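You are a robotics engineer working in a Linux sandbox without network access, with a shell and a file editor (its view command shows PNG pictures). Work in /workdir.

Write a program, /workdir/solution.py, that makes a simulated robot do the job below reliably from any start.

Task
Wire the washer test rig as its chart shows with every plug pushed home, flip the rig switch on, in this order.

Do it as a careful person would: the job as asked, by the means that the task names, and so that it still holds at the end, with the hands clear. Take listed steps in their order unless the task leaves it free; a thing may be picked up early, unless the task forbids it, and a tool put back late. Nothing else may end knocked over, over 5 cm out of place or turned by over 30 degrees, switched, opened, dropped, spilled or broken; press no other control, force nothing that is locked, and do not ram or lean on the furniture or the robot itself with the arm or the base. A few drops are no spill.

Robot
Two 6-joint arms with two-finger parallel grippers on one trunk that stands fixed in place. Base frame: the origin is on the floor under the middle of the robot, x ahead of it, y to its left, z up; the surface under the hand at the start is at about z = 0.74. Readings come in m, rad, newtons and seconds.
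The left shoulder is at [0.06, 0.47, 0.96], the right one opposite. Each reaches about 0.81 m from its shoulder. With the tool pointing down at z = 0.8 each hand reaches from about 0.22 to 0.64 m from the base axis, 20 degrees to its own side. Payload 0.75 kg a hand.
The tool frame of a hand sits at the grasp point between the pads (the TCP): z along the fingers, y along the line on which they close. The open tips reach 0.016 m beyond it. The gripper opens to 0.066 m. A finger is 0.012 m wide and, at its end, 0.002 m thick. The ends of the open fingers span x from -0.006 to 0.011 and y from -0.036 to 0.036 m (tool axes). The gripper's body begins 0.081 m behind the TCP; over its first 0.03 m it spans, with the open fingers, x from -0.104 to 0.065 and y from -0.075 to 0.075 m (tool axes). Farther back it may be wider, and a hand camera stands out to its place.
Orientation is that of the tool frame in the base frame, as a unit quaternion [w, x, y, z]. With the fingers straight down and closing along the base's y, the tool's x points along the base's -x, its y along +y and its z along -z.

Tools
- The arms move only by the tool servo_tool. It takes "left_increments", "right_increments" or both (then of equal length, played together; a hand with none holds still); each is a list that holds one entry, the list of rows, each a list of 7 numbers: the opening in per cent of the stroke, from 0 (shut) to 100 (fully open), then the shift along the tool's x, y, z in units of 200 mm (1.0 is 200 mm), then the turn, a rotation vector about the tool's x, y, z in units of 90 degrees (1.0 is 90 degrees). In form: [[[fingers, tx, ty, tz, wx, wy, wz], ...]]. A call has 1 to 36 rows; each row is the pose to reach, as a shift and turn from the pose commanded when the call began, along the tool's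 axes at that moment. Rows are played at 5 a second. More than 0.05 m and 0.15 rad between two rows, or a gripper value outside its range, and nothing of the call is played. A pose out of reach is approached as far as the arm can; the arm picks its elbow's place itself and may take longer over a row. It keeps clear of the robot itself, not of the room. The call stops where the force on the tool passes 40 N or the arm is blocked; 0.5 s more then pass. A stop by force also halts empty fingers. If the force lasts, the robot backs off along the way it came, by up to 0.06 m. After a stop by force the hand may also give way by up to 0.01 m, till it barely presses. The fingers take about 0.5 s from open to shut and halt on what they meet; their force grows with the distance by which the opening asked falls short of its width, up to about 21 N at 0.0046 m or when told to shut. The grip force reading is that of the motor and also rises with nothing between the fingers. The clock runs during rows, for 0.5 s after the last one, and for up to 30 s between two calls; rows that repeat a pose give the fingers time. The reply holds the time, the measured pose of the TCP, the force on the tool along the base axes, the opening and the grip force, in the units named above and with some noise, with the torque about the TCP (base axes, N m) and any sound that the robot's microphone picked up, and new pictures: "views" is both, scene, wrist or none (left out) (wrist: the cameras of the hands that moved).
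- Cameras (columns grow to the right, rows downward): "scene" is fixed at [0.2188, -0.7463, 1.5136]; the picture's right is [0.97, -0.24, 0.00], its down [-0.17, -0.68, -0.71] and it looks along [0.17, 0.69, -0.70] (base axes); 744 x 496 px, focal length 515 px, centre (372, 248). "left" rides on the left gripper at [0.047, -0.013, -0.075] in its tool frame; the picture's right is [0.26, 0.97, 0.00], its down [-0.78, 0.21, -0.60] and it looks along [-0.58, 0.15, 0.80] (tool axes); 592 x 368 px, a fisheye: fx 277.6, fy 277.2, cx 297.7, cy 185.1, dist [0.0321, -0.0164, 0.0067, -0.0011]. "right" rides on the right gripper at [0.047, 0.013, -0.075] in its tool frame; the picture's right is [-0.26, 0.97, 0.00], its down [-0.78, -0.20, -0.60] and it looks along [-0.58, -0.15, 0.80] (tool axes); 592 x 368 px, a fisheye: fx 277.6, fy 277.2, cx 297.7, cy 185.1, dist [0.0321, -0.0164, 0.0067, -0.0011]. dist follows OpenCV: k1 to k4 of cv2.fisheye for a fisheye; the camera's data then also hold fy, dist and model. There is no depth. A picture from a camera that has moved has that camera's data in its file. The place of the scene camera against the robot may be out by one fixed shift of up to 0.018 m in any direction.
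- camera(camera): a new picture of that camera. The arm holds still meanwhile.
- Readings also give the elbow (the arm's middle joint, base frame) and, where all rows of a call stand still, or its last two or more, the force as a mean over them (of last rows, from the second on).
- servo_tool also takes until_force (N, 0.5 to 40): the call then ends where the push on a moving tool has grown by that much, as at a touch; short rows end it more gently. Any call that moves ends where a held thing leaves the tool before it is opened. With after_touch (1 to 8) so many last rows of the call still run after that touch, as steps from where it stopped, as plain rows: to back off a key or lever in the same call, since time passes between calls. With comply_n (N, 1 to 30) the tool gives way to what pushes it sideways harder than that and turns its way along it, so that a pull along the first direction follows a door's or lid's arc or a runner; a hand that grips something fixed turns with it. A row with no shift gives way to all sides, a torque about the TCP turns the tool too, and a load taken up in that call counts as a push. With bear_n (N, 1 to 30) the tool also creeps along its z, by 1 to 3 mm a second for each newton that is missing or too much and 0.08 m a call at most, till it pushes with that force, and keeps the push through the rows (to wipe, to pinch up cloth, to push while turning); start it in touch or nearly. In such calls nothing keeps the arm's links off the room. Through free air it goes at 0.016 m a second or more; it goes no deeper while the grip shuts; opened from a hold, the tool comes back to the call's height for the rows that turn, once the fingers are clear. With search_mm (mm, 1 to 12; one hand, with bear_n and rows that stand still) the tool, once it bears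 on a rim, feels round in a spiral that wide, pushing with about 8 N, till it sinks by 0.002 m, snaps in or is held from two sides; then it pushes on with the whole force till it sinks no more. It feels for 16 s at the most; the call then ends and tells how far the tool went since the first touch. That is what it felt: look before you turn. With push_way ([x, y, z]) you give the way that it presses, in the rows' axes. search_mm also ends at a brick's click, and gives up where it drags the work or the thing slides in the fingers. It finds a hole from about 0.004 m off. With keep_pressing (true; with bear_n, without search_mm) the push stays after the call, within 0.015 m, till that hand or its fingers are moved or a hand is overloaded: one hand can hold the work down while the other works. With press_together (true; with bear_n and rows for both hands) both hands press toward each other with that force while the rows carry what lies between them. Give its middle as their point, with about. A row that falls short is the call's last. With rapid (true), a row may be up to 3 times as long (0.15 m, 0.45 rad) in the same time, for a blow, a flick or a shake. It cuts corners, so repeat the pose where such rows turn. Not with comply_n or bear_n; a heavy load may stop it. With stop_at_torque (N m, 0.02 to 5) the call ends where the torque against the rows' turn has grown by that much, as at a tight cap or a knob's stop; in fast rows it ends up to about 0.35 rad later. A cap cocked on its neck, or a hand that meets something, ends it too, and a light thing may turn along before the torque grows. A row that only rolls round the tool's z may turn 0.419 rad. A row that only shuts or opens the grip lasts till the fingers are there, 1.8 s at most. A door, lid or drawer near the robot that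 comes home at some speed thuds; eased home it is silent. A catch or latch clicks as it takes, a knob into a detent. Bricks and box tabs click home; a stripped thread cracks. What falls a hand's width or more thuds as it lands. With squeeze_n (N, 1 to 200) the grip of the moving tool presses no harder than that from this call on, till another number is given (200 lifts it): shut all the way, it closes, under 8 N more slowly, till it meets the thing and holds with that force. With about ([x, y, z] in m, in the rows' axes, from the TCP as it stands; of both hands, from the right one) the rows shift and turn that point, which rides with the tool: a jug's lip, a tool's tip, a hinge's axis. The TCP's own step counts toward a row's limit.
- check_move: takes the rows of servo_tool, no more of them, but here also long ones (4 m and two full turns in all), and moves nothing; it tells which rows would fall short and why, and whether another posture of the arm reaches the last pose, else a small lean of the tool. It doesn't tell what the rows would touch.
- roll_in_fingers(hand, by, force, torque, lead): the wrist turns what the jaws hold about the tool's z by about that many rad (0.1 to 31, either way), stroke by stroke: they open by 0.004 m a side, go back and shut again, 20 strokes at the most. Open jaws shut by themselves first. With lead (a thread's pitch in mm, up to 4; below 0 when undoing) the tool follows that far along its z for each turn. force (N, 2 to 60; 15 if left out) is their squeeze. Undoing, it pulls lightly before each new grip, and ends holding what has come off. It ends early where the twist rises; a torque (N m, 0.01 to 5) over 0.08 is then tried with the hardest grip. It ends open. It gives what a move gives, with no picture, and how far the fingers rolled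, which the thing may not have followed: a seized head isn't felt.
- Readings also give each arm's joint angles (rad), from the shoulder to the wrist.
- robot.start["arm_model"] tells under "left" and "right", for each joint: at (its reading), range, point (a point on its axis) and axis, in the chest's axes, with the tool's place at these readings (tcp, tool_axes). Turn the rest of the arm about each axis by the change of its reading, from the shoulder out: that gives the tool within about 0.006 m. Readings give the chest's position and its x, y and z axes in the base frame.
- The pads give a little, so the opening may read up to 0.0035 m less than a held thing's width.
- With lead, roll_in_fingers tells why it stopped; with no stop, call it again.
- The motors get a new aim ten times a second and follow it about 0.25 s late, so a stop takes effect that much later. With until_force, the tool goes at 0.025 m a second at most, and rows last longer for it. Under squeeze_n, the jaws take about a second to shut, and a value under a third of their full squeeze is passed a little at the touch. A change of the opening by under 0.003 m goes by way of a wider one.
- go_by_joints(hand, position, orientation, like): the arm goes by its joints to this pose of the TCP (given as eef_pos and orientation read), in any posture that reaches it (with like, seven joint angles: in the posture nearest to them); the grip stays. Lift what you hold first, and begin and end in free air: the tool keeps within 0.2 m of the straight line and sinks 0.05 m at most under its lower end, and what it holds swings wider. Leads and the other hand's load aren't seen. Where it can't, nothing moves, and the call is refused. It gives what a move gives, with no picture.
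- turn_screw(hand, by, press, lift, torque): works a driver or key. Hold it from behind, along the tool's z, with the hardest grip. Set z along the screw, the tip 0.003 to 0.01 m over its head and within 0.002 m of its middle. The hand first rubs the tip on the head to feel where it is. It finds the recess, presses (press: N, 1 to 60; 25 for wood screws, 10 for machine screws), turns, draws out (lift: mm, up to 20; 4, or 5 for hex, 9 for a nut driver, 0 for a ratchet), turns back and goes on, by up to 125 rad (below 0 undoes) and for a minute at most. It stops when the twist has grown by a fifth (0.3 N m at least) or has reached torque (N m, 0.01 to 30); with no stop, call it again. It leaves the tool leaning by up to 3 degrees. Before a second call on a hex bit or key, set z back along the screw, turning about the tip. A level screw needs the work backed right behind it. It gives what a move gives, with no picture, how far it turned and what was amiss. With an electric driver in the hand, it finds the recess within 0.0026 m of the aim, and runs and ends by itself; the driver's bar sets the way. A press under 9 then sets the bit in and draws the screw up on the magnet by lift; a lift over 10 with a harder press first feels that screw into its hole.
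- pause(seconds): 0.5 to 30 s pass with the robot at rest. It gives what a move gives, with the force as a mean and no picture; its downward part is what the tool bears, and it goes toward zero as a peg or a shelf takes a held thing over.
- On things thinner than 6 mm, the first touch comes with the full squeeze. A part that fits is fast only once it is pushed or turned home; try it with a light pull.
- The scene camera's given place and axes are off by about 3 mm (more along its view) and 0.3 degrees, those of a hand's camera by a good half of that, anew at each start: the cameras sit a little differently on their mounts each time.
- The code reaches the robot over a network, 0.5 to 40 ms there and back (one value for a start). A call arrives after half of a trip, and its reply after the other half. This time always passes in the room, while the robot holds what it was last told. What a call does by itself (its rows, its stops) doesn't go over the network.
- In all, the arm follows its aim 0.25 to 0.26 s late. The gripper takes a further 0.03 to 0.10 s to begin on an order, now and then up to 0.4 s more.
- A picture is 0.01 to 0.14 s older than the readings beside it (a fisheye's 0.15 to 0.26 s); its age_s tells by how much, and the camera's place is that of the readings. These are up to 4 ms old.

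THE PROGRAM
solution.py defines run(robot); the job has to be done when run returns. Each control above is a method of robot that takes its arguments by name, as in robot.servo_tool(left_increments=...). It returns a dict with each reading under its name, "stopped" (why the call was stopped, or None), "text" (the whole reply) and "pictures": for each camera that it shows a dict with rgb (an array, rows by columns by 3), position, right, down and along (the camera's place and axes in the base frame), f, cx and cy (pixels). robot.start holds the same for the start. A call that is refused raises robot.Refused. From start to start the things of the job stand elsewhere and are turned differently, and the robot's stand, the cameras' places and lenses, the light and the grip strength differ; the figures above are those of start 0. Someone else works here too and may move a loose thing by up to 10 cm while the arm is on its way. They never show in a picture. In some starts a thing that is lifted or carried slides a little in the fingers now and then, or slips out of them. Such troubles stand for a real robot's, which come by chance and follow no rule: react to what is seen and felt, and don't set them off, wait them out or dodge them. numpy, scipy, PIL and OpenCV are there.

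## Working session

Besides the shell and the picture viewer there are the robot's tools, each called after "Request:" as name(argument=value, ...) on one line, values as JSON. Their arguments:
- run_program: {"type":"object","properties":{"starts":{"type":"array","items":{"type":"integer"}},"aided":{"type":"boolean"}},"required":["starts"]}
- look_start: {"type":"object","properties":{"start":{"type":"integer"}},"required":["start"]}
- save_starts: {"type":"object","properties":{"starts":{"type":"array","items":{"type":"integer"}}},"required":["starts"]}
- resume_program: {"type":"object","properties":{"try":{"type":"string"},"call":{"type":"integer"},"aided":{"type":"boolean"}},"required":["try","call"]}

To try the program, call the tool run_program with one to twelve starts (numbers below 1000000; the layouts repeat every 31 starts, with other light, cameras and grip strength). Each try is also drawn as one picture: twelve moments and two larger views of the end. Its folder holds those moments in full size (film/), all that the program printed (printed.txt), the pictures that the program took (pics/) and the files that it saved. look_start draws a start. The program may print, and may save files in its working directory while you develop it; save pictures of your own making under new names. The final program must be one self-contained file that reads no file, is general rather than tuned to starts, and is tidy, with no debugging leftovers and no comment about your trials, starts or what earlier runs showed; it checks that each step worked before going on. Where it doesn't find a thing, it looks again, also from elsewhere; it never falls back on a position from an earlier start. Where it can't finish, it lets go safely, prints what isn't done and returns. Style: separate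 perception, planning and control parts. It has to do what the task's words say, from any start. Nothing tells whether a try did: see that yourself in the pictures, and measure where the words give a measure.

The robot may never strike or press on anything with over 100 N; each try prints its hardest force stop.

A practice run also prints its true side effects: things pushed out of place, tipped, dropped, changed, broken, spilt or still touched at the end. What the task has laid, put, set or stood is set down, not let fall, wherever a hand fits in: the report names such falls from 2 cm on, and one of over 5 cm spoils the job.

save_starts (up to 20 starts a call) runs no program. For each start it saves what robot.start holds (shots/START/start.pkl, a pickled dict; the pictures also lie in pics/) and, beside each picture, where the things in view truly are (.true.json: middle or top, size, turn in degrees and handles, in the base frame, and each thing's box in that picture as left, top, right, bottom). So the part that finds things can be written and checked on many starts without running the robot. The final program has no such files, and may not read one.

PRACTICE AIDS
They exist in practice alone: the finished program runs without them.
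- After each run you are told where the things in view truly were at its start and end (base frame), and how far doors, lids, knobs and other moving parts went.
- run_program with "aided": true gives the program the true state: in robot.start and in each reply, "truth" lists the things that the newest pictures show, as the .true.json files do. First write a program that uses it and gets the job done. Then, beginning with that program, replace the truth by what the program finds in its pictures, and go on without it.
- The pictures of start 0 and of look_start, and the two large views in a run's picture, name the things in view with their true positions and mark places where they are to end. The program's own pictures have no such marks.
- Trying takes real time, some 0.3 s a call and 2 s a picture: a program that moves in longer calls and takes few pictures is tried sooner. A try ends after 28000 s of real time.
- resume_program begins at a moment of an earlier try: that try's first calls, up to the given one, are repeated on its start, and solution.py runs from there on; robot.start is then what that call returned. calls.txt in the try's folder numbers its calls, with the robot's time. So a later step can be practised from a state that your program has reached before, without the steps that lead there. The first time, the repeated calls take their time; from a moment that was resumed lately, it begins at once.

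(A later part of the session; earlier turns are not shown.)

```bash
cd /workdir; ls; ls src runs; cat build.sh; wc -l src/*.py
```

```text
D6.pkl
__pycache__
an10.py
an11.py
an12.py
an13.py
an14.py
an15.py
an16.py
an17.py
an18.py
an19.py
an20.py
an21.py
an22.py
an5.py
an6.py
an7.py
an8.py
an9.py
build.sh
ch1.py
ch2.py
dbg.py
devtools.py
exp_base.py
fing.py
fitfont.py
geo.py
glob0.py
kin0.py
loc0.py
ml.py
ml6.py
mont.py
ortho0.py
ortho1.py
pics
poses6.pkl
proxy.py
replay.py
rig0.pkl
rigs0.pkl
runs
sfm.py
shots
solution.py
src
src_v1
start0
sw1.py
sw2.py
t1.py
t2.py
t3.py
t4.py
t5.py
t6.py
v
views6.pkl
vw.py
runs:
003_start0
004_start0
005_start1
006_start14
006_start2
006_start22
006_start5
007_start2
008_start2
009_start3
010_start3
011_start3

src:
__pycache__
clean.py
font.py
p0_head.py
p1_font.py
p2_rig.py
p3_plug.py
p4_chart.py
p5_plan.py
p6_arm.py
p7_job.py
wire.py
cd /workdir; cat src/p[0-9]*_*.py > src/wire.py; python3 -c "import ast;ast.parse(open('src/wire.py').read())"
grep -v '#dbg$' src/wire.py > src/clean.py; python3 -c "import ast;ast.parse(open('src/clean.py').read())"
  1765 src/clean.py
    53 src/font.py
   160 src/p0_head.py
    56 src/p1_font.py
   382 src/p2_rig.py
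   221 src/p3_plug.py
   167 src/p4_chart.py
   271 src/p5_plan.py
   145 src/p6_arm.py
   394 src/p7_job.py
  1796 src/wire.py
  5410 total
```

```bash
cd /workdir; cat src/p0_head.py src/p2_rig.py
```

```text
"""Wire the washer test rig as its chart shows, then flip its switch on.

The hand cameras find the rig by its lettering, and the same sightings calibrate the arms.
Poses are 4x4 matrices.  Unless said otherwise they are in the rig's frame: the origin is on the
bench under the middle of the rig's front, x points into the rig, y to the left and z up.
A plug's frame sits in the middle of its body, with x toward its nose and y across its width.
"""
import itertools
from dataclasses import dataclass
from functools import cached_property, lru_cache

import cv2
import numpy as np
from numpy.linalg import inv, norm
from PIL import Image, ImageDraw
from scipy.spatial.transform import Rotation
import sys; sys.path.insert(0, '/workdir')  #dbg
from devtools import log, snap, Proxy  #dbg

# ======================================================================================
# Shapes of the things (m)
# ======================================================================================
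BENCH_Z = 0.74
SOCKET_Z = 0.046
FRONT_Z = (0.016, 0.086)
CONTROLLER_HALF = 0.135
CONTROLLER_SOCKETS = {letter: 0.110 - 0.044 * i for i, letter in enumerate("ABCDEF")}
PLATE_SOCKETS = (0.395, 0.295, 0.195, -0.195, -0.295, -0.395)
PLATE_HALF = 0.040
BOARD_FRONT = -0.012
PART_NAMES = ("DOOR LOCK", "DRAIN PUMP", "HEAT SENSOR", "INLET VALVE", "LEVEL SWITCH", "MOTOR")
HUES = {"RED": 1.5, "ORANGE": 25, "YELLOW": 50, "GREEN": 130, "BLUE": 220, "PURPLE": 278}
LEAD_LENGTHS = {"RED": 0.25, "ORANGE": 0.40, "YELLOW": 0.25, "GREEN": 0.41, "BLUE": 0.60, "PURPLE": 0.60}

PLUG_HALF = np.array([0.014, 0.010, 0.008])
PLUG_ROUNDING = 0.0023
NOSE_LENGTH = 0.012
BOOT_RADIUS = 0.004
TAIL_LENGTH = 0.026
NOSE_TIP = np.array([PLUG_HALF[0] + NOSE_LENGTH, 0, 0])

FULL_OPENING = 0.066
FINGERTIP = np.array([0.005, 0, 0.016])
FINGERTIP_HALF = 0.005
FINGER_CORNERS = np.array([[0.0101, side * FULL_OPENING / 2, 0.0147] for side in (-1, 1)])
CORNERS = np.array(list(itertools.product((-1, 1), repeat=3)))


class Trouble(Exception):
    """A step did not work."""


# ======================================================================================
# Geometry
# ======================================================================================
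def pose(position=(0, 0, 0), turn=(0, 0, 0)):
    """A pose from a position and a rotation vector or matrix."""
    result = np.eye(4)
    result[:3, 3] = position
    result[:3, :3] = turn if np.ndim(turn) == 2 else Rotation.from_rotvec(turn).as_matrix()
    return result


def apply(frame, points):
    return np.asarray(points) @ frame[:3, :3].T + frame[:3, 3]


def twist(frame):
    """Shift and rotation vector of a pose; the inverse of step()."""
    return np.r_[frame[:3, 3], Rotation.from_matrix(frame[:3, :3]).as_rotvec()]


def step(motion):
    return pose(motion[:3], motion[3:])


def unit(vectors):
    return vectors / (norm(vectors, axis=-1, keepdims=True) + 1e-12)


def axes_pose(position, axes):
    """A pose from its origin and its three, slightly rounded, axes."""
    return pose(position, Rotation.from_matrix(np.transpose(axes)).as_matrix())


def hand_pose(position, tilt, yaw=0.0):
    """The tool with its fingers down, leaning `tilt` degrees toward the heading `yaw`."""
    lean = Rotation.from_euler("ZY", [yaw, -tilt], degrees=True).as_matrix()
    return pose(position, lean @ np.diag([-1.0, 1.0, -1.0]))


def heading(frame):
    """Direction of a frame's x axis on the bench, in degrees."""
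    return np.degrees(np.arctan2(frame[1, 0], frame[0, 0]))


def level(frame):
    """A frame turned upright, with its place and heading kept."""
    return pose(frame[:3, 3], [0, 0, np.radians(heading(frame))])


def turn_rates(points, axes, about):
    """Twists (6 x n) of the frame `about`, in its own axes, for unit turns round the given lines."""
    own = about[:3, :3]
    return np.c_[np.cross(axes, about[:3, 3] - points) @ own, axes @ own].T


class Chain:
    """Forward and inverse kinematics of one arm, in the base frame."""

    def __init__(self, start, hand):
        model = start["arm_model"][hand]
        chest = axes_pose(start["chest position"], start["chest axes"])
        self.used = [i for i, axis in enumerate(model["axis"]) if norm(axis) > 0.5]
        self.axes = unit(np.array(model["axis"])[self.used]) @ chest[:3, :3].T
        self.points = apply(chest, np.array(model["point"])[self.used])
        self.rest = np.array(model["at"])[self.used]
        self.low, self.high = np.array(model["range"])[self.used].T
        self.rest_tool = chest @ axes_pose(model["tcp"], model["tool_axes"])

    def lines(self, joints):
        """The tool's pose, and a point and the direction of each joint's axis."""
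        turns = Rotation.from_rotvec(self.axes * (joints - self.rest)[:, None]).as_matrix()
        moved, points, axes = np.eye(4), [], []
        for point, axis, turn in zip(self.points, self.axes, turns):
            points.append(apply(moved, point))
            axes.append(moved[:3, :3] @ axis)
            moved = moved @ pose(point - turn @ point, turn)
        return moved @ self.rest_tool, np.array(points), np.array(axes)

    def tool(self, joints):
        return self.lines(joints)[0]

    def solve(self, goal, guess):
        """Joint angles near `guess` that put the tool at `goal`, or None."""
        joints = np.array(guess, float)
        for _ in range(40):
            tool, points, axes = self.lines(joints)
            error = twist(inv(tool) @ goal)
            if norm(error) < 1e-5:
                return joints
            change = np.linalg.lstsq(turn_rates(points, axes, tool), error, rcond=1e-3)[0]
            joints += change * min(1, 0.3 / np.abs(change).max())
        return None

    def room(self, joints):
        """How far each joint is from the ends of its range."""
        return np.minimum(joints - self.low, self.high - joints)

    def reach(self, goal):
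        """Joint angles for `goal` with the elbow up and the wrist bent downward, or None."""
        away = goal[:3, 3] - 0.2 * goal[:3, 2] - self.points[0]
        joints = self.solve(goal, [-np.arctan2(away[1], away[0]), 0.7, 1.3, 0, 1, -np.arctan2(away[1], away[0])])
        if joints is None:
            return None
        if joints[4] < 0:
            joints = joints * [1, 1, 1, 1, -1, 1] + [0, 0, 0, np.pi, 0, np.pi]
        return (joints + np.pi) % (2 * np.pi) - np.pi


# ======================================================================================
# Perception: pictures, and the rig's front in them
# ======================================================================================
class View:
    """One picture of a hand's fisheye camera; `pose` is set once the rig is known."""

    def __init__(self, picture):
        self.rgb = picture["rgb"]
        self.grey = cv2.cvtColor(self.rgb, cv2.COLOR_RGB2GRAY).astype(np.float32)
        self.focal = np.array([picture["f"], picture["fy"]])
        self.centre = np.array([picture["cx"], picture["cy"]])
        self.distortion = picture["dist"]
        self.read = axes_pose(picture["position"], [picture[k] for k in ("right", "down", "along")])
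        self.pose = None
        self.white = None

    def _stretch(self, angle):
        return 1 + sum(k * angle ** (2 * i + 2) for i, k in enumerate(self.distortion))

    def pixels(self, points):
        """Pixels of points given in the camera's own frame."""
        radius = np.hypot(points[..., 0], points[..., 1]) + 1e-12
        angle = np.arctan2(radius, points[..., 2])
        return points[..., :2] * (angle * self._stretch(angle) / radius)[..., None] * self.focal + self.centre

    def project(self, points):
        return self.pixels(apply(inv(self.pose), points))

    def rays(self, pixels):
        """Unit directions, in the rig's frame, that the pixels look along."""
        offset = (np.asarray(pixels) - self.centre) / self.focal
        angle = radius = norm(offset, axis=-1, keepdims=True)
        for _ in range(5):
            angle = radius / self._stretch(angle)
        return np.concatenate([unit(offset) * np.sin(angle), np.cos(angle)], -1) @ self.pose[:3, :3].T

    def pixel_rates(self, points):
        """Pixels of camera-frame points, and how they move (n x 2 x 6) as the camera does."""
        here = self.pixels(points)
        moved = [self.pixels(apply(step(-1e-6 * motion), points)) for motion in np.eye(6)]
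        return here, (np.stack(moved, -1) - here[..., None]) / 1e-6

    def shows(self, pixels, margin=1):
        size = np.array(self.grey.shape[::-1])
        in_frame = ((pixels > margin) & (pixels < size - 1 - margin)).all(-1)
        return in_frame & (norm(pixels - self.centre, axis=-1) < size[0] / 2 - margin)

    @cached_property
    def masks(self):
        """For each lead's colour: 1 where the picture has it, else 0."""
        balanced = cv2.GaussianBlur(self.rgb / self.white, (0, 0), 0.6).astype(np.float32)
        hue, saturation, value = cv2.split(cv2.cvtColor(balanced, cv2.COLOR_RGB2HSV))
        gaps = {colour: np.abs((hue - middle + 180) % 360 - 180) for colour, middle in HUES.items()}
        least = np.minimum(np.min(list(gaps.values()), 0), 25)
        vivid = (saturation > 0.38) & (saturation * value > 9)
        return {colour: (vivid & (gap <= least)).astype(np.float32) for colour, gap in gaps.items()}

    def other_colours(self, colour):
        return np.max([mask for other, mask in self.masks.items() if other != colour], 0)


def sample(image, pixels):
    """An image's values at a grid or a list of pixels."""
    grid = pixels.reshape(-1, pixels.shape[-2], 2).astype(np.float32)
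    return cv2.remap(image, grid, None, cv2.INTER_CUBIC).reshape(pixels.shape[:-1] + image.shape[2:])


def find_mount(views, tool):
    """The tool's pose in its camera's frame, from pictures of the open fingers and the tool's read pose.

    The fingers stay dark while the bench moves behind them, so the brightest of all shows their tips.
    """
    view, mount = views[-1], inv(views[-1].read) @ tool
    grey = np.max([view.grey for view in views], 0)
    window = np.stack(np.meshgrid(*[np.arange(-16, 16, 0.2)] * 2), -1)
    corners, found = apply(mount, FINGER_CORNERS), []
    for corner, side in zip(corners, np.sign(FINGER_CORNERS[:, 1])):
        expected, beyond = view.pixels(np.array([corner, corner + mount[:3, :3] @ [0.001, -0.0006 * side, 0.001]]))
        seen = sample(grey, expected + window)
        dark = window[seen < np.mean(np.percentile(seen, [5, 75]))]
        found.append(expected + dark[(dark @ (beyond - expected)).argmax()])
    shift = np.zeros(3)
    for _ in range(3):
        pixels, rates = view.pixel_rates(corners + shift)
        shift -= np.linalg.lstsq(rates[..., :3].reshape(4, 3), (found - pixels).ravel(), rcond=None)[0]
    plausible = norm(shift) < 0.008 and np.abs(found - pixels).max() < 1.2
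    log("mount", shift @ mount[:3, :3] * 1000, np.abs(found - pixels).max())  #dbg
    return pose(shift * plausible) @ mount


ART_SCALE = 10000
ART_BORDER = 100
DARK_PAINT, LIGHT_PAINT, INK = 0.25, 0.8, 0.1


@dataclass
class Mark:
    """A patch of the rig's front: its middle, its half size and a drawing with a border round it."""
    at: np.ndarray
    half: np.ndarray
    art: np.ndarray


def make_mark(y, z, art, margin):
    half = (np.array(art.shape[::-1]) / 2 - ART_BORDER) / ART_SCALE + margin
    return Mark(np.array([0, y, z]), half, art.astype(np.float32))


def socket_mark(y, paint):
    art = np.pad(np.full((94, 134), INK), 5, constant_values=0.42)
    return make_mark(y, SOCKET_Z, np.pad(art, ART_BORDER, constant_values=paint), 0.0025)


def word_marks(word, y, z, height, ink, paint, pieces):
    art = np.pad(paint + (ink - paint) * lettering(word, height * ART_SCALE), ART_BORDER, constant_values=paint)
    width = art.shape[1] - 2 * ART_BORDER
    cuts = np.linspace(0, width, pieces + 1).astype(int)
    return [make_mark(y + (width - a - b) / 2 / ART_SCALE, z, art[:, a:b + 2 * ART_BORDER], 0.0018)
            for a, b in zip(cuts, cuts[1:])]


def label_marks(name, y, pieces=2):
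    """A part's name as it is printed on its plate, in one line or two."""
    words = name.split()
    if len(words) == 1:
        return word_marks(name, y, SOCKET_Z + 0.0262, 0.0116, INK, LIGHT_PAINT, 2 * pieces - 1)
    return [mark for word, above in zip(words, (0.0323, 0.0200))
            for mark in word_marks(word, y, SOCKET_Z + above, 0.0077, INK, LIGHT_PAINT, pieces)]


def plain_marks():
    """What every such rig shows: the sockets and the controller's letters."""
    marks = [socket_mark(y, LIGHT_PAINT) for y in PLATE_SOCKETS]
    for letter, y in CONTROLLER_SOCKETS.items():
        marks.append(socket_mark(y, DARK_PAINT))
        marks += word_marks(letter, y, SOCKET_Z + 0.0262, 0.0156, LIGHT_PAINT, DARK_PAINT, 1)
    return marks


def peak(scores):
    """Place (to a fraction of a cell) and value of a score map's best, or None if it is on the rim."""
    _, best, _, (x, y) = cv2.minMaxLoc(scores)
    if not (0 < x < scores.shape[1] - 1 and 0 < y < scores.shape[0] - 1):
        return None
    near = scores[y - 1:y + 2, x - 1:x + 2]
    mixed = (near[0, 0] + near[2, 2] - near[0, 2] - near[2, 0]) / 4
    curve = np.array([[near[1] @ [1, -2, 1], mixed], [mixed, near[:, 1] @ [1, -2, 1]]])
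    if np.linalg.det(curve) < 1e-7:
        return None
    slope = np.array([near[1, 2] - near[1, 0], near[2, 1] - near[0, 1]]) / 2
    return np.array([x, y]) - np.clip(np.linalg.solve(curve, slope), -1, 1), best


def match_mark(view, mark, radius):
    """Seek a mark within `radius` pixels of where it is expected: (pixel, likeness) or None."""
    probes = view.project(mark.at - [[0, 0, 0], [0, 0.001, 0], [0, 0, 0.001]])
    scale = (probes[1:] - probes[0]).T * 1000
    if not view.shows(probes[0], 4) or np.linalg.svd(scale)[1][1] < 200:
        return None
    cell = 0.8 / norm(scale, axis=0)
    half = np.round(mark.half / cell).astype(int)
    if half.min() < 3:
        return None
    reach = np.minimum(np.ceil(radius * norm(inv(scale), axis=1) / cell), 60).astype(int) + 1
    across, down = np.meshgrid(*[np.arange(-n, n + 1) * size for n, size in zip(half + reach, cell)])
    seen = sample(view.grey, view.project(mark.at - np.stack([0 * across, across, down], -1)))

    zoom = cell * ART_SCALE
    art = cv2.GaussianBlur(mark.art, (0, 0), sigmaX=0.4 * zoom[0], sigmaY=0.4 * zoom[1])
    corner = (np.array(art.shape[::-1]) - 1) / 2 - (half + 4) * zoom
    art = cv2.warpAffine(art, np.c_[np.diag(zoom), corner], tuple(2 * half + 9),
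                         flags=cv2.INTER_LINEAR | cv2.WARP_INVERSE_MAP, borderMode=cv2.BORDER_REPLICATE)
    spread = np.stack(np.meshgrid(np.arange(-4, 5), np.arange(-4, 5)), -1) @ (scale * cell).T
    lens_blur = np.exp(-(spread ** 2).sum(-1) / 0.72)
    art = cv2.filter2D(art, -1, lens_blur / lens_blur.sum())[4:-4, 4:-4]

    found = peak(cv2.matchTemplate(seen, art, cv2.TM_CCOEFF_NORMED))
    return found and (view.project(mark.at - [0, *((found[0] - reach) * cell)]), found[1])


@dataclass
class Matches:
    """Marks found in a picture: their places on the rig, their pixels and the pixels' spread."""
    points: np.ndarray
    pixels: np.ndarray
    spread: np.ndarray

    def only(self, keep):
        return Matches(self.points[keep], self.pixels[keep], self.spread[keep])

    def misses(self, view):
        return norm(self.pixels - view.project(self.points), axis=1)


def fit_camera(view, expected, doubt, matches):
    """Move view.pose to agree with the matches and with the expected pose; returns the doubt left."""
    for turn in range(8):
        pixels, rates = view.pixel_rates(apply(inv(view.pose), matches.points))
        misses = matches.pixels - pixels
        weight = 1 / (matches.spread ** 2 + (turn > 1) * (misses ** 2).sum(1) / 4)
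        known = inv(doubt) + np.einsum("n,nai,naj->ij", weight, rates, rates)
        pull = np.einsum("n,nai,na->i", weight, rates, misses) - inv(doubt) @ twist(inv(expected) @ view.pose)
        view.pose = view.pose @ step(np.linalg.solve(known, pull))
    return inv(known)


def agreeing(view, doubt, matches):
    """The largest set of the matches that one move of the camera explains."""
    pixels, rates = view.pixel_rates(apply(inv(view.pose), matches.points))
    misses = matches.pixels - pixels
    sets = []
    for pair in itertools.combinations_with_replacement(np.argsort(matches.spread)[:10], 2):
        both = rates[list(pair)].reshape(4, 6)
        move = doubt @ both.T @ inv(both @ doubt @ both.T + np.eye(4)) @ misses[list(pair)].ravel()
        sets.append(norm(misses - rates @ move, axis=1) < 3)
    return matches.only(max(sets, key=lambda keep: (1 / matches.spread[keep]).sum()))


def locate_camera(view, expected, doubt, marks):
    """Set view.pose from the marks, given a guess and its covariance; returns the good matches."""
    view.pose, left = expected, doubt
    points = np.array([mark.at for mark in marks])
    for turn in range(3):
        rates = view.pixel_rates(apply(inv(view.pose), points))[1]
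        radii = np.clip(3 * np.sqrt(np.einsum("nai,ij,naj->n", rates, left, rates)), 2, 35)
        found = [match_mark(view, mark, radius) for mark, radius in zip(marks, radii)]
        good = [i for i, match in enumerate(found) if match and match[1] > 0.75]
        matches = Matches(points[good], np.array([found[i][0] for i in good]).reshape(-1, 2),
                          np.array([1.6 - 1.5 * found[i][1] for i in good]))
        if not good:
            view.pose = expected
            break
        if turn == 0:
            matches = agreeing(view, doubt, matches)
            matches.spread *= 3
        left = fit_camera(view, expected, doubt, matches)
    return matches.only(matches.misses(view) < 0.8)


def fine_detail(log_image):
    return np.tanh(4 * (cv2.GaussianBlur(log_image, (0, 0), 1) - cv2.GaussianBlur(log_image, (0, 0), 4)))


def coarse_drawing(boxes, marks, cell):
    """A face drawn coarsely from its boxes (y from, y to, z from, z to, paint) and its marks.

    Returns the drawing and its upper left corner (y, z).
    """
    right, left, bottom, top = (pick(box[i] for box in boxes) for i, pick in enumerate((min, max, min, max)))
    y, z = np.meshgrid(np.arange(left + cell, right - cell, -cell / 4), np.arange(top + cell, bottom - cell, -cell / 4))
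    drawing = np.full(y.shape, 0.35, np.float32)
    for y_from, y_to, z_from, z_to, paint in boxes:
        drawing[(y > y_from) & (y < y_to) & (z > z_from) & (z < z_to)] = paint
    for mark in marks:
        on = (np.abs(y - mark.at[1]) < mark.half[0]) & (np.abs(z - mark.at[2]) < mark.half[1])
        rows = mark.art.shape[0] / 2 - (z[on] - mark.at[2]) * ART_SCALE
        columns = mark.art.shape[1] / 2 - (y[on] - mark.at[1]) * ART_SCALE
        drawing[on] = mark.art[rows.astype(int), columns.astype(int)]
    coarse = cv2.resize(drawing, None, fx=0.25, fy=0.25, interpolation=cv2.INTER_AREA)
    return fine_detail(np.log(coarse)), np.array([left, top]) + cell


def search_face(view, boxes, marks, planes, cell, slack):
    """Sweep planes of the base frame for a face, which may lie `slack` (y, z) off their origins.

    Sets view.pose, in the face's frame, and returns the matches.
    """
    drawing, corner = coarse_drawing(boxes, marks, cell)
    log_grey = np.log(cv2.GaussianBlur(view.grey, (0, 0), 0.6) + 15)
    y, z = np.meshgrid(*[np.arange(edge + room, edge - cell * size - room, -cell)
                         for edge, room, size in zip(corner, slack, drawing.shape[::-1])])
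    wall = np.stack([0 * y, y, z], -1).astype(np.float32)
    guesses = []
    for plane in planes:
        pixels = view.pixels(apply((inv(view.read) @ plane).astype(np.float32), wall))
        seen = fine_detail(sample(log_grey, pixels)) * view.shows(pixels, 6)
        _, score, _, place = cv2.minMaxLoc(cv2.matchTemplate(seen, drawing, cv2.TM_CCORR))
        guesses.append((score, plane @ pose([0, *(slack - np.array(place) * cell)])))
    results = []
    for _, face in sorted(guesses, key=lambda guess: -guess[0])[:8]:
        matches = locate_camera(view, inv(face) @ view.read, np.diag([0.012] * 3 + [0.04] * 3) ** 2, marks)
        results.append((matches, view.pose))
    matches, view.pose = max(results, key=lambda result: len(result[0].points))
    return matches


def search_rig(view, marks):
    """Seek the rig's front anywhere before the robot."""
    boxes = [(-CONTROLLER_HALF, CONTROLLER_HALF, *FRONT_Z, DARK_PAINT)]
    boxes += [(y - PLATE_HALF, y + PLATE_HALF, *FRONT_Z, LIGHT_PAINT) for y in PLATE_SOCKETS]
    planes = [pose([x, 0, BENCH_Z], [0, 0, yaw])
              for x in np.arange(0.42, 0.66, 0.015) for yaw in np.radians(np.arange(-20, 21, 2))]
    return search_face(view, boxes, marks, planes, 0.002, (0.3, 0.02))


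def best_name(view, marks_of, radius, least):
    """The part's name whose marks clearly suit the picture best, or None."""
    scores = {}
    for name in PART_NAMES:
        found = [match_mark(view, mark, radius) for mark in marks_of(name)]
        scores[name] = min(match[1] if match else 0 for match in found)
    best, second = sorted(scores, key=scores.get, reverse=True)[:2]
    return best if scores[best] > max(least, scores[second] + 0.1) else None


def read_label(view, y):
    """The name on the plate at `y`, or None if this picture doesn't tell."""
    return best_name(view, lambda name: label_marks(name, y, pieces=1), 1.5, 0.85)


class Calibration:
    """Where the rig stands and how each arm's readings are off, fitted to all sightings of the rig.

    The unknowns: the rig's x, y, z and yaw, and for each arm six joint offsets and the twist of
    its camera on the mount.
    """
    ARM_SPREAD = [0.02, 0.01, 0.01, 0.08, 0.08, 0.08] + [0.002] * 3 + [0.004] * 3
    PICTURE_DOUBT = np.diag([0.0003] * 3 + [0.0012] * 3) ** 2
    MEMORY = 60

    def __init__(self, chains):
        self.chains = chains
        self.slots = {hand: 4 + 12 * i + np.arange(12) for i, hand in enumerate(chains)}
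        self.spread = np.array([0.3, 0.3, 0.003, 0.3] + self.ARM_SPREAD * len(chains))
        self.prior = np.r_[0.5, 0, BENCH_Z, np.zeros(len(self.spread) - 3)]
        self.values = self.prior.copy()
        self.doubt = np.diag(self.spread ** 2)
        self.sightings = []

    @property
    def rig(self):
        """The rig's pose in the base frame."""
        return pose(self.values[:3], [0, 0, self.values[3]])

    def offsets(self, hand):
        return self.values[self.slots[hand][:6]]

    def tool(self, hand, joints):
        """Where the tool truly is at these joint readings."""
        return inv(self.rig) @ self.chains[hand].tool(joints + self.offsets(hand))

    def camera(self, hand, joints, view):
        """Where the camera truly is, and how that changes (6 x n) with the unknowns."""
        chain, slot = self.chains[hand], self.slots[hand]
        tool, points, axes = chain.lines(joints + self.offsets(hand))
        camera = tool @ inv(chain.tool(joints)) @ view.read @ step(self.values[slot[6:]])
        rates = np.zeros((6, len(self.values)))
        rates[:3, :3] = -camera[:3, :3].T
        rates[:, 3:4] = -turn_rates(self.values[None, :3], np.eye(3)[2:], camera)
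        rates[:, slot] = np.c_[turn_rates(points, axes, camera), np.eye(6)]
        return inv(self.rig) @ camera, rates

    def expect(self, hand, joints, view):
        """The camera's likely pose and its covariance."""
        camera, rates = self.camera(hand, joints, view)
        return camera, rates @ self.doubt @ rates.T + 4 * self.PICTURE_DOUBT

    def add(self, hand, joints, view, matches):
        """Take in a picture whose pose was fitted to these matches."""
        pixels, rates = view.pixel_rates(apply(inv(view.pose), matches.points))
        rates = rates.reshape(-1, 6)
        weight = inv(np.diag(np.repeat(matches.spread, 2) ** 2) + rates @ self.PICTURE_DOUBT @ rates.T)
        pull = rates.T @ weight @ (matches.pixels - pixels).ravel()
        self.sightings.append((hand, joints, view, view.pose, rates.T @ weight @ rates, pull))
        self.sightings = self.sightings[-self.MEMORY:]
        self._refit()

    def _refit(self):
        for _ in range(10):
            known = np.diag(self.spread ** -2)
            total = (self.prior - self.values) / self.spread ** 2
            for hand, joints, view, fitted, strength, pull in self.sightings:
                camera, rates = self.camera(hand, joints, view)
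                known += rates.T @ strength @ rates
                total += rates.T @ (pull - strength @ twist(inv(fitted) @ camera))
            self.doubt = inv(known)
            change = self.doubt @ total
            self.values += change
            if np.abs(change).max() < 0.002:
                break
```

```bash
cd /workdir; cat src/p3_plug.py src/p4_chart.py
```

```text
# ======================================================================================
# Perception: plugs
# ======================================================================================
def bench_white(view):
    """The colour that grey has in this picture, taken from the bench; None if too little shows."""
    x, y = np.meshgrid(np.arange(-0.18, -0.02, 0.006), np.arange(-0.5, 0.5, 0.006))
    pixels = view.project(np.c_[x.ravel(), y.ravel(), 0 * x.ravel()])
    columns, rows = pixels[view.shows(pixels)].astype(int).T
    colours = view.rgb[rows, columns].astype(np.float32)
    top = colours.max(1)
    colours = colours[(top > 60) & (top < 250) & (colours.min(1) > 0.6 * top)]
    return np.median(colours / colours.mean(1, keepdims=True), 0) if len(colours) > 50 else None


def colour_strength(view, colour):
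    """How much of a lead's colour each pixel holds; 0 for greys."""
    pure = cv2.cvtColor(np.float32([[[HUES[colour], 1, 1]]]), cv2.COLOR_HSV2RGB)[0, 0]
    return (view.rgb / view.white @ unit(pure - pure.mean())).astype(np.float32)


def plug_outline(eye, boot=True):
    """The rim of a plug's coloured body as seen from `eye`, all in the plug's frame.

    Returns points, the directions that lead out of the colour there, and the rim's own directions.
    """
    core = PLUG_HALF - PLUG_ROUNDING
    points, outward, along = [], [], []
    for a, b, c in ((0, 1, 2), (1, 2, 0), (2, 0, 1)):
        for sign_b, sign_c in itertools.product((-1, 1), repeat=2):
            corner = np.zeros(3)
            corner[[b, c]] = sign_b * core[b], sign_c * core[c]
            normal = unit(np.cross(np.eye(3)[a], corner - eye))
            normal *= np.sign(normal[b] * sign_b)
            if normal[c] * sign_c > 0:
                for place in np.linspace(-core[a], core[a], int(core[a] / 0.0007)):
                    points.append(corner + np.eye(3)[a] * place + PLUG_ROUNDING * normal)
                    outward.append(normal)
                    along.append(np.eye(3)[a])
    points, outward, along = np.array(points), np.array(outward), np.array(along)
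    if not boot or eye[0] > -PLUG_HALF[0]:
        return points, outward, along
    tail = np.outer(PLUG_HALF[0] + np.linspace(0, 0.025, 12), [-1, 0, 0])
    free = norm(np.cross(unit(points - eye)[:, None], tail - eye), axis=-1).min(1) > BOOT_RADIUS + 0.0004
    angles = np.arctan2(eye[2], eye[1]) + np.linspace(-1.2, 1.2, 12 if eye[0] < -0.035 else 0)
    ring = np.c_[0 * angles, np.cos(angles), np.sin(angles)]
    return (np.r_[points[free], BOOT_RADIUS * ring - [PLUG_HALF[0], 0, 0]], np.r_[outward[free], -ring],
            np.r_[along[free], np.cross(ring, [1, 0, 0])])


def find_rim(view, strength, plug, reach):
    """Seek the colour's rim across a plug's expected outline.

    Returns the outline's points, the picture's normals there, the rim's pixels and which were found.
    """
    points, outward, along = plug_outline(apply(inv(plug), view.pose[:3, 3]))
    pixels = view.project(apply(plug, points))
    normals = unit(view.project(apply(plug, points + 1e-4 * along)) - pixels)[:, ::-1] * [1, -1]
    normals *= np.sign(((view.project(apply(plug, points + 1e-4 * outward)) - pixels) * normals).sum(1))[:, None]
    offsets = np.arange(-reach - 2, reach + 2.01, 0.25)
    profiles = sample(strength, pixels[:, None] + offsets[:, None] * normals[:, None])
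    windows = np.lib.stride_tricks.sliding_window_view(profiles, 17, axis=1)
    inside, outside = windows[..., :3].mean(-1), windows[..., -3:].mean(-1)
    fall = np.maximum(inside - outside, 1e-3)
    sharpness = (windows[..., 6] - windows[..., 10]) / (fall + 6) * ((outside < 0.7 * inside) & (fall > 5))
    best = np.arange(len(points)), sharpness.argmax(1)
    covered = np.clip((windows[best] - outside[best][:, None]) / fall[best][:, None], 0, 1).sum(1)
    rim = pixels + (offsets[best[1]] + (covered - 0.5) * 0.25)[:, None] * normals
    return points, normals, rim, (sharpness[best] > 0.15) & view.shows(rim, 3)


@dataclass
class Plug:
    """A plug as seen: `fit` is the share of its outline that the picture bears out."""
    colour: str
    pose: np.ndarray
    fit: float = 1

    @property
    def at(self):
        return self.pose[:3, 3]


def fit_plug(view, colour, strength, guess, spread):
    """Fit a plug's outline to a picture; `spread` tells how far each part of its twist may stray."""
    plug = guess
    for reach in (4, 4, 3, 2, 1.5):
        points, normals, rim, found = find_rim(view, strength, plug, reach)
        for _ in range(3):
            misses = ((rim - view.project(apply(plug, points))) * normals).sum(1)
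            moved = [((rim - view.project(apply(plug @ step(1e-6 * motion), points))) * normals).sum(1)
                     for motion in np.eye(6)]
            rates = (misses - np.array(moved)).T / 1e-6
            weight = found / 0.5 ** 2 / (1 + (misses / (0.4 * reach)) ** 2) ** 2
            known = rates.T @ (rates * weight[:, None]) + np.diag(spread ** -2)
            pull = rates.T @ (weight * misses) - twist(inv(guess) @ plug) / spread ** 2
            plug = plug @ step(np.linalg.solve(known, pull))
    hidden = ~found & (sample(view.other_colours(colour), view.project(apply(plug, points))) > 0.5)
    borne_out = found / (1 + (misses / 0.9) ** 4)
    return Plug(colour, plug, borne_out.sum() / (len(points) - min(hidden.sum(), len(points) / 3)))


def best_placing(view, mask, plugs, shifts):
    """Of some poses, each tried at some shifts, the one whose outline suits a mask best."""
    best = (-np.inf, None)
    for plug in plugs:
        points, outward, _ = plug_outline(apply(inv(plug), view.pose[:3, 3]), boot=False)
        inner, outer = (sample(mask, view.project(apply(plug, points[::2] + outward[::2] * side) + shifts[:, None]))
                        for side in (-0.0015, 0.0015))
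        scores = (inner - outer).mean(1)
        if scores.max() > best[0]:
            best = scores.max(), pose(shifts[scores.argmax()]) @ plug
    return best[1]


def tail_evidence(view, mask, plug):
    """How much the rear end of a plug's pose looks like a tail: a black boot, then the cable."""
    boot = view.project(apply(plug, [[-0.021, 0, 0], [-0.024, 0, 0]]))
    beside = view.project(apply(plug, [[-0.022, 0.014, -0.008], [-0.022, -0.014, -0.008]]))
    cable = view.project(apply(plug, [[[x, y, -0.001] for y in np.arange(-0.003, 0.0031, 0.001)]
                                      for x in (-0.030, -0.033, -0.036)]))
    darkness = 1 - sample(view.grey, boot).mean() / max(sample(view.grey, beside).max(), 1)
    uncoloured = view.shows(boot).all() and sample(mask, boot).max() < 0.5
    return uncoloured * (0.5 * np.clip(darkness, 0, 1) + sample(mask, cable).max(1).mean())


def grid_shifts(first, second, reach, size):
    steps = np.arange(-reach, reach + size / 2, size)
    return np.array([a * first + b * second for a in steps for b in steps])


LYING_SPREAD = np.array([0.01, 0.01, 0.001, 0.03, 0.03, 0.3])
HELD_SPREAD = np.array([0.006, 0.001, 0.004, 0.01, 0.15, 0.01])


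def colour_lumps(view, colour):
    """Places on the bench where a colour, with any lead that lies across it, is too thick to be a cable."""
    bridged = cv2.morphologyEx(view.masks[colour], cv2.MORPH_CLOSE, np.ones((15, 15)))
    mask = np.maximum(view.masks[colour], bridged * view.other_colours(colour))
    thickness = cv2.distanceTransform(mask.astype(np.uint8), cv2.DIST_L2, 5)
    rows, columns = np.nonzero(thickness > 1.5)
    rays = view.rays(np.c_[columns, rows])
    ranges = (view.pose[2, 3] - 0.010) / np.maximum(-rays[:, 2], 0.15)
    places = view.pose[:3, 3] + rays * ranges[:, None]
    radii = thickness[rows, columns] * ranges / view.focal[0]
    beside = np.abs(places[:, 1]) > max(PLATE_SOCKETS) + PLATE_HALF + 0.03
    radii *= (rays[:, 2] < -0.15) & (places[:, 0] < np.where(beside, 0.08, BOARD_FRONT - 0.006)) & (radii < 0.016)
    radii *= norm(places[:, :2], axis=1) < 0.75
    lumps = []
    while len(radii) and radii.max() > 0.0048 and len(lumps) < 6:
        lumps.append(places[radii.argmax()])
        radii *= norm(places - lumps[-1], axis=1) > 0.022
    return lumps


def lying_plugs(view, colour):
    """The plugs of a colour that lie on the bench, flat or on a side."""
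    mask, strength = view.masks[colour], colour_strength(view, colour)
    shifts = grid_shifts(np.eye(3)[0], np.eye(3)[1], 0.009, 0.0015)
    plugs = []
    for x, y, _ in colour_lumps(view, colour):
        fits = []
        for height, roll, order in ((PLUG_HALF[2], 0, [0, 1, 2, 3, 4, 5]), (PLUG_HALF[1], 90, [0, 2, 1, 3, 5, 4])):
            turns = Rotation.from_euler("ZX", [[yaw, roll] for yaw in range(-90, 90, 15)], degrees=True)
            guess = best_placing(view, mask, [pose([x, y, height], turn) for turn in turns.as_matrix()], shifts)
            plug = fit_plug(view, colour, strength, guess, LYING_SPREAD[order])
            reverse = plug.pose @ pose(turn=np.pi * plug.pose[2, :3])
            if tail_evidence(view, mask, reverse) > tail_evidence(view, mask, plug.pose) + 0.5:
                plug = fit_plug(view, colour, strength, reverse, LYING_SPREAD[order])
            fits.append(plug)
            if fits[0].fit > 0.85:
                break
        plug = fits[-1] if fits[-1].fit > fits[0].fit + 0.15 else fits[0]
        if plug.fit > 0.5 and all(norm(plug.at - other.at) > 0.015 for other in plugs):
            plugs.append(plug)
    return plugs


def held_plug(view, colour, expected):
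    """The plug between the fingers, which may have slid or pivoted from where it is expected."""
    strength = colour_strength(view, colour)
    shifts = grid_shifts(expected[:3, 0], expected[:3, 2], 0.012, 0.001)
    best = fit_plug(view, colour, strength, expected, HELD_SPREAD)
    for pitch in (0, -6, 6, -14, 14, -24, 24, -36, 36):
        if abs(pitch) > 6 and best.fit > 0.75:
            break
        guess = best_placing(view, view.masks[colour], [expected @ pose(turn=[0, np.radians(pitch), 0])], shifts)
        best = max(best, fit_plug(view, colour, strength, guess, HELD_SPREAD), key=lambda plug: plug.fit)
    return best


SEATED_SPREAD = np.array([0.006, 0.001, 0.001, 0.03, 0.03, 0.03])


def seated_plug(view, colour, home):
    """The plug in or partly in the socket where `home` is its place."""
    strength = colour_strength(view, colour)
    fits = [fit_plug(view, colour, strength, pose([-out, 0, 0]) @ home, SEATED_SPREAD) for out in (0, 0.004, 0.008)]
    return fits[0] if fits[0].fit > 0.8 else max(fits, key=lambda plug: plug.fit)


def room_beside(view, plug):
    """How much free bench there is to the left and to the right of a plug, before another lead."""
    widths = np.arange(0.001, 0.02, 0.001)
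    room = []
    for side in (1, -1):
        strip = [[[x, side * (PLUG_HALF[1] + width), -0.003] for x in np.linspace(-0.007, 0.007, 8)]
                 for width in widths]
        taken = sample(view.other_colours(plug.colour), view.project(apply(level(plug.pose), strip))) > 0.5
        room.append(min(widths[taken.sum(1) > 1], default=widths[-1]))
    return room


def leads_over(views, plug, heights):
    """The points round a lying plug, at some heights over its middle, that all pictures give to another lead."""
    grid = np.meshgrid(np.arange(-0.05, 0.04, 0.002), np.arange(-0.036, 0.037, 0.002), heights)
    points = apply(level(plug.pose), np.stack(grid, -1))
    pixels = [view.project(points) for view in views]
    taken = [np.all([sample(view.masks[colour], at) > 0.3 for view, at in zip(views, pixels)], 0)
             for colour in HUES if colour != plug.colour]
    return points[np.any(taken, 0)]

# ======================================================================================
# Perception: the chart
# ======================================================================================
# On the chart's face, from the middle of its foot: rows of a letter, a colour bar and a part's name.
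CHART_HALF, CHART_HEIGHT, CHART_LEAN = 0.21, 0.298, 30
CHART_ROWS = {letter: 0.2425 - 0.0371 * i for i, letter in enumerate(CONTROLLER_SOCKETS)}
CHART_TILE, CHART_BAR, CHART_NAME = (0.159, 0.196), (0.014, 0.1535), (-0.195, 0.0015)


def line_width(text, height):
    return lettering(text, 100).shape[1] * height / 100


def line_marks(text, left, z, height, ink, paint, pieces):
    return word_marks(text, left - line_width(text, height) / 2, z, height, ink, paint, pieces)


def chart_name_marks(name, z):
    height = min(0.0214, (CHART_NAME[1] - CHART_NAME[0]) / line_width(name, 1))
    return line_marks(name, CHART_NAME[1], z, height, INK, LIGHT_PAINT, 3)[:2]


def search_chart(view):
    """Seek the chart behind the rig by its title and its letters; sets view.pose in its frame."""
    boxes = [(-CHART_HALF, CHART_HALF, 0.035, 0.265, LIGHT_PAINT), (-CHART_HALF, CHART_HALF, 0.265, CHART_HEIGHT, DARK_PAINT)]
    marks = line_marks("TEST RIG WIRING", 0.197, 0.2825, 0.0197, LIGHT_PAINT, DARK_PAINT, 6)
    for letter, z in CHART_ROWS.items():
        boxes += [(*CHART_TILE, z - 0.0155, z + 0.0155, DARK_PAINT), (*CHART_BAR, z - 0.0115, z + 0.0115, 0.45),
                  (*CHART_NAME, z - 0.0107, z + 0.0107, 0.5)]
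        marks += word_marks(letter, np.mean(CHART_TILE), z, 0.0214, LIGHT_PAINT, DARK_PAINT, 1)
    planes = [pose([x, 0, BENCH_Z], Rotation.from_euler("ZY", [yaw, CHART_LEAN], degrees=True).as_matrix())
              for x in np.arange(0.62, 0.86, 0.02) for yaw in range(-20, 21, 4)]
    return search_face(view, boxes, marks, planes, 0.003, (0.3, 0.05))


def read_chart(picture, camera, white):
    """The colours and the parts' names, each by letter, that a picture from `camera` shows clearly."""
    view = View(picture)
    view.read, view.white = camera, white
    colours, names = {}, {}
    if len(search_chart(view).points) < 6:
        return colours, names
    for letter, z in CHART_ROWS.items():
        bar = view.project(np.array([[0, y, z] for y in np.linspace(*CHART_BAR, 30)[[2, 3, 4, -5, -4, -3]]]))
        shares = {colour: sample(mask, bar).mean() for colour, mask in view.masks.items()}
        if max(shares.values()) > 0.8:
            colours[letter] = max(shares, key=shares.get)
        if name := best_name(view, lambda part: chart_name_marks(part, z), 5, 0.75):
            names[letter] = name
    return colours, names


# ======================================================================================
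# Perception: the switch
# ======================================================================================
LEVER_PIVOT = np.array([0.035, -0.060, 0.088])
LEVER_HALF = np.array([0.003, 0.005, 0.0085])
LEVER_THROW = np.radians(30)
LEVER_PLATE_HALF = np.array([0.0105, 0.008, 0.001])


def silhouette(view, points):
    sheet = np.zeros(view.grey.shape, np.uint8)
    return cv2.fillConvexPoly(sheet, cv2.convexHull(np.int32(16 * view.project(points))), 1, shift=4) > 0


def switch_is_on(view):
    """Whether the red lever shows where it leans when it is on."""
    lever = CORNERS * LEVER_HALF + [0, 0, LEVER_HALF[2]]
    off, on = (silhouette(view, apply(pose(LEVER_PIVOT, [0, lean, 0]), lever)) for lean in (-LEVER_THROW, LEVER_THROW))
    telling = on & ~off & ~silhouette(view, LEVER_PIVOT + CORNERS * LEVER_PLATE_HALF)
    log("   switch", view.masks["RED"][telling].mean(), telling.sum())  #dbg
    return view.masks["RED"][telling].sum() > 0.6 * max(telling.sum(), 50)


# ======================================================================================
# Perception: what is known of the bench
# ======================================================================================
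@dataclass
class Socket:
    """A socket, the colour of the plug that belongs in it, and how far the work on it has got."""
    name: str
    y: float
    colour: str
    filled: bool = False
    latched: bool = False
    tries: int = 0

    @property
    def home(self):
        """The pose of a plug that is pushed home in it."""
        return pose([-PLUG_HALF[0], self.y, SOCKET_Z])

    def has_home(self, plug):
        return plug.fit > 0.6 and plug.at[0] > -PLUG_HALF[0] - 0.0022


class Eyes:
    """Places the hands' pictures against the rig, and remembers the labels and loose plugs in them."""

    def __init__(self, calibration):
        self.calibration = calibration
        self.marks = plain_marks()
        self.plates = {}
        self.whites = {}
        self.loose = {colour: [] for colour in HUES}

    def has_found_rig(self, hand):
        return hand in self.whites

    def place(self, hand, joints, picture):
        """The picture as a View with its pose; None if this hand has yet to find the rig."""
        view = View(picture)
        if self.has_found_rig(hand):
            matches = locate_camera(view, *self.calibration.expect(hand, joints, view), self.marks)
        else:
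            matches = search_rig(view, self.marks)
            if len(matches.points) < 7 or np.ptp(matches.points[:, 1]) < 0.12:
                return None
        if len(matches.points):
            self.calibration.add(hand, joints, view, matches)
        for y in set(PLATE_SOCKETS) - set(self.plates.values()):
            if (name := read_label(view, y)) and name not in self.plates:
                self.plates[name] = y
                self.marks += label_marks(name, y)
        white = bench_white(view)
        view.white = self.whites[hand] = self.whites.get(hand, np.ones(3)) if white is None else white
        view.n = len(matches.points)  #dbg
        return view

    def note_plugs(self, view, sockets):
        """Remember the loose plugs in a picture, the latest sightings first."""
        for colour in HUES:
            filled = [socket for socket in sockets if socket.colour == colour and socket.filled]
            if wanted := 2 - len(filled):
                seen = [plug for plug in lying_plugs(view, colour) if plug.fit > 0.65
                        and not any(in_line(view, plug.at, socket.home[:3, 3]) for socket in filled)]
                seen.sort(key=lambda plug: -plug.fit)
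                earlier = self.loose[colour]
                for plug in seen:
                    earlier = without_nearest(earlier, plug.at, 0.05 if len(seen + earlier) <= wanted else 0.15)
                self.loose[colour] = (seen + earlier)[:wanted]

    def missing(self, sockets):
        """The colours of which fewer loose plugs are known than there are empty sockets."""
        return [colour for colour, plugs in self.loose.items()
                if len(plugs) < sum(socket.colour == colour and not socket.filled for socket in sockets)]

    def forget(self, plug):
        self.loose[plug.colour] = without_nearest(self.loose[plug.colour], plug.at, 0.05)


def in_line(view, first, second):
    """Whether two places would be taken for each other in a picture."""
    return norm(np.cross(unit(first - view.pose[:3, 3]), second - view.pose[:3, 3])) < 0.015


def nearest(plugs, place, within):
    near = [plug for plug in plugs if norm(plug.at - place) < within]
    return min(near, key=lambda plug: norm(plug.at - place), default=None)


def without_nearest(plugs, place, within):
    gone = nearest(plugs, place, within)
    return [plug for plug in plugs if plug is not gone]
```

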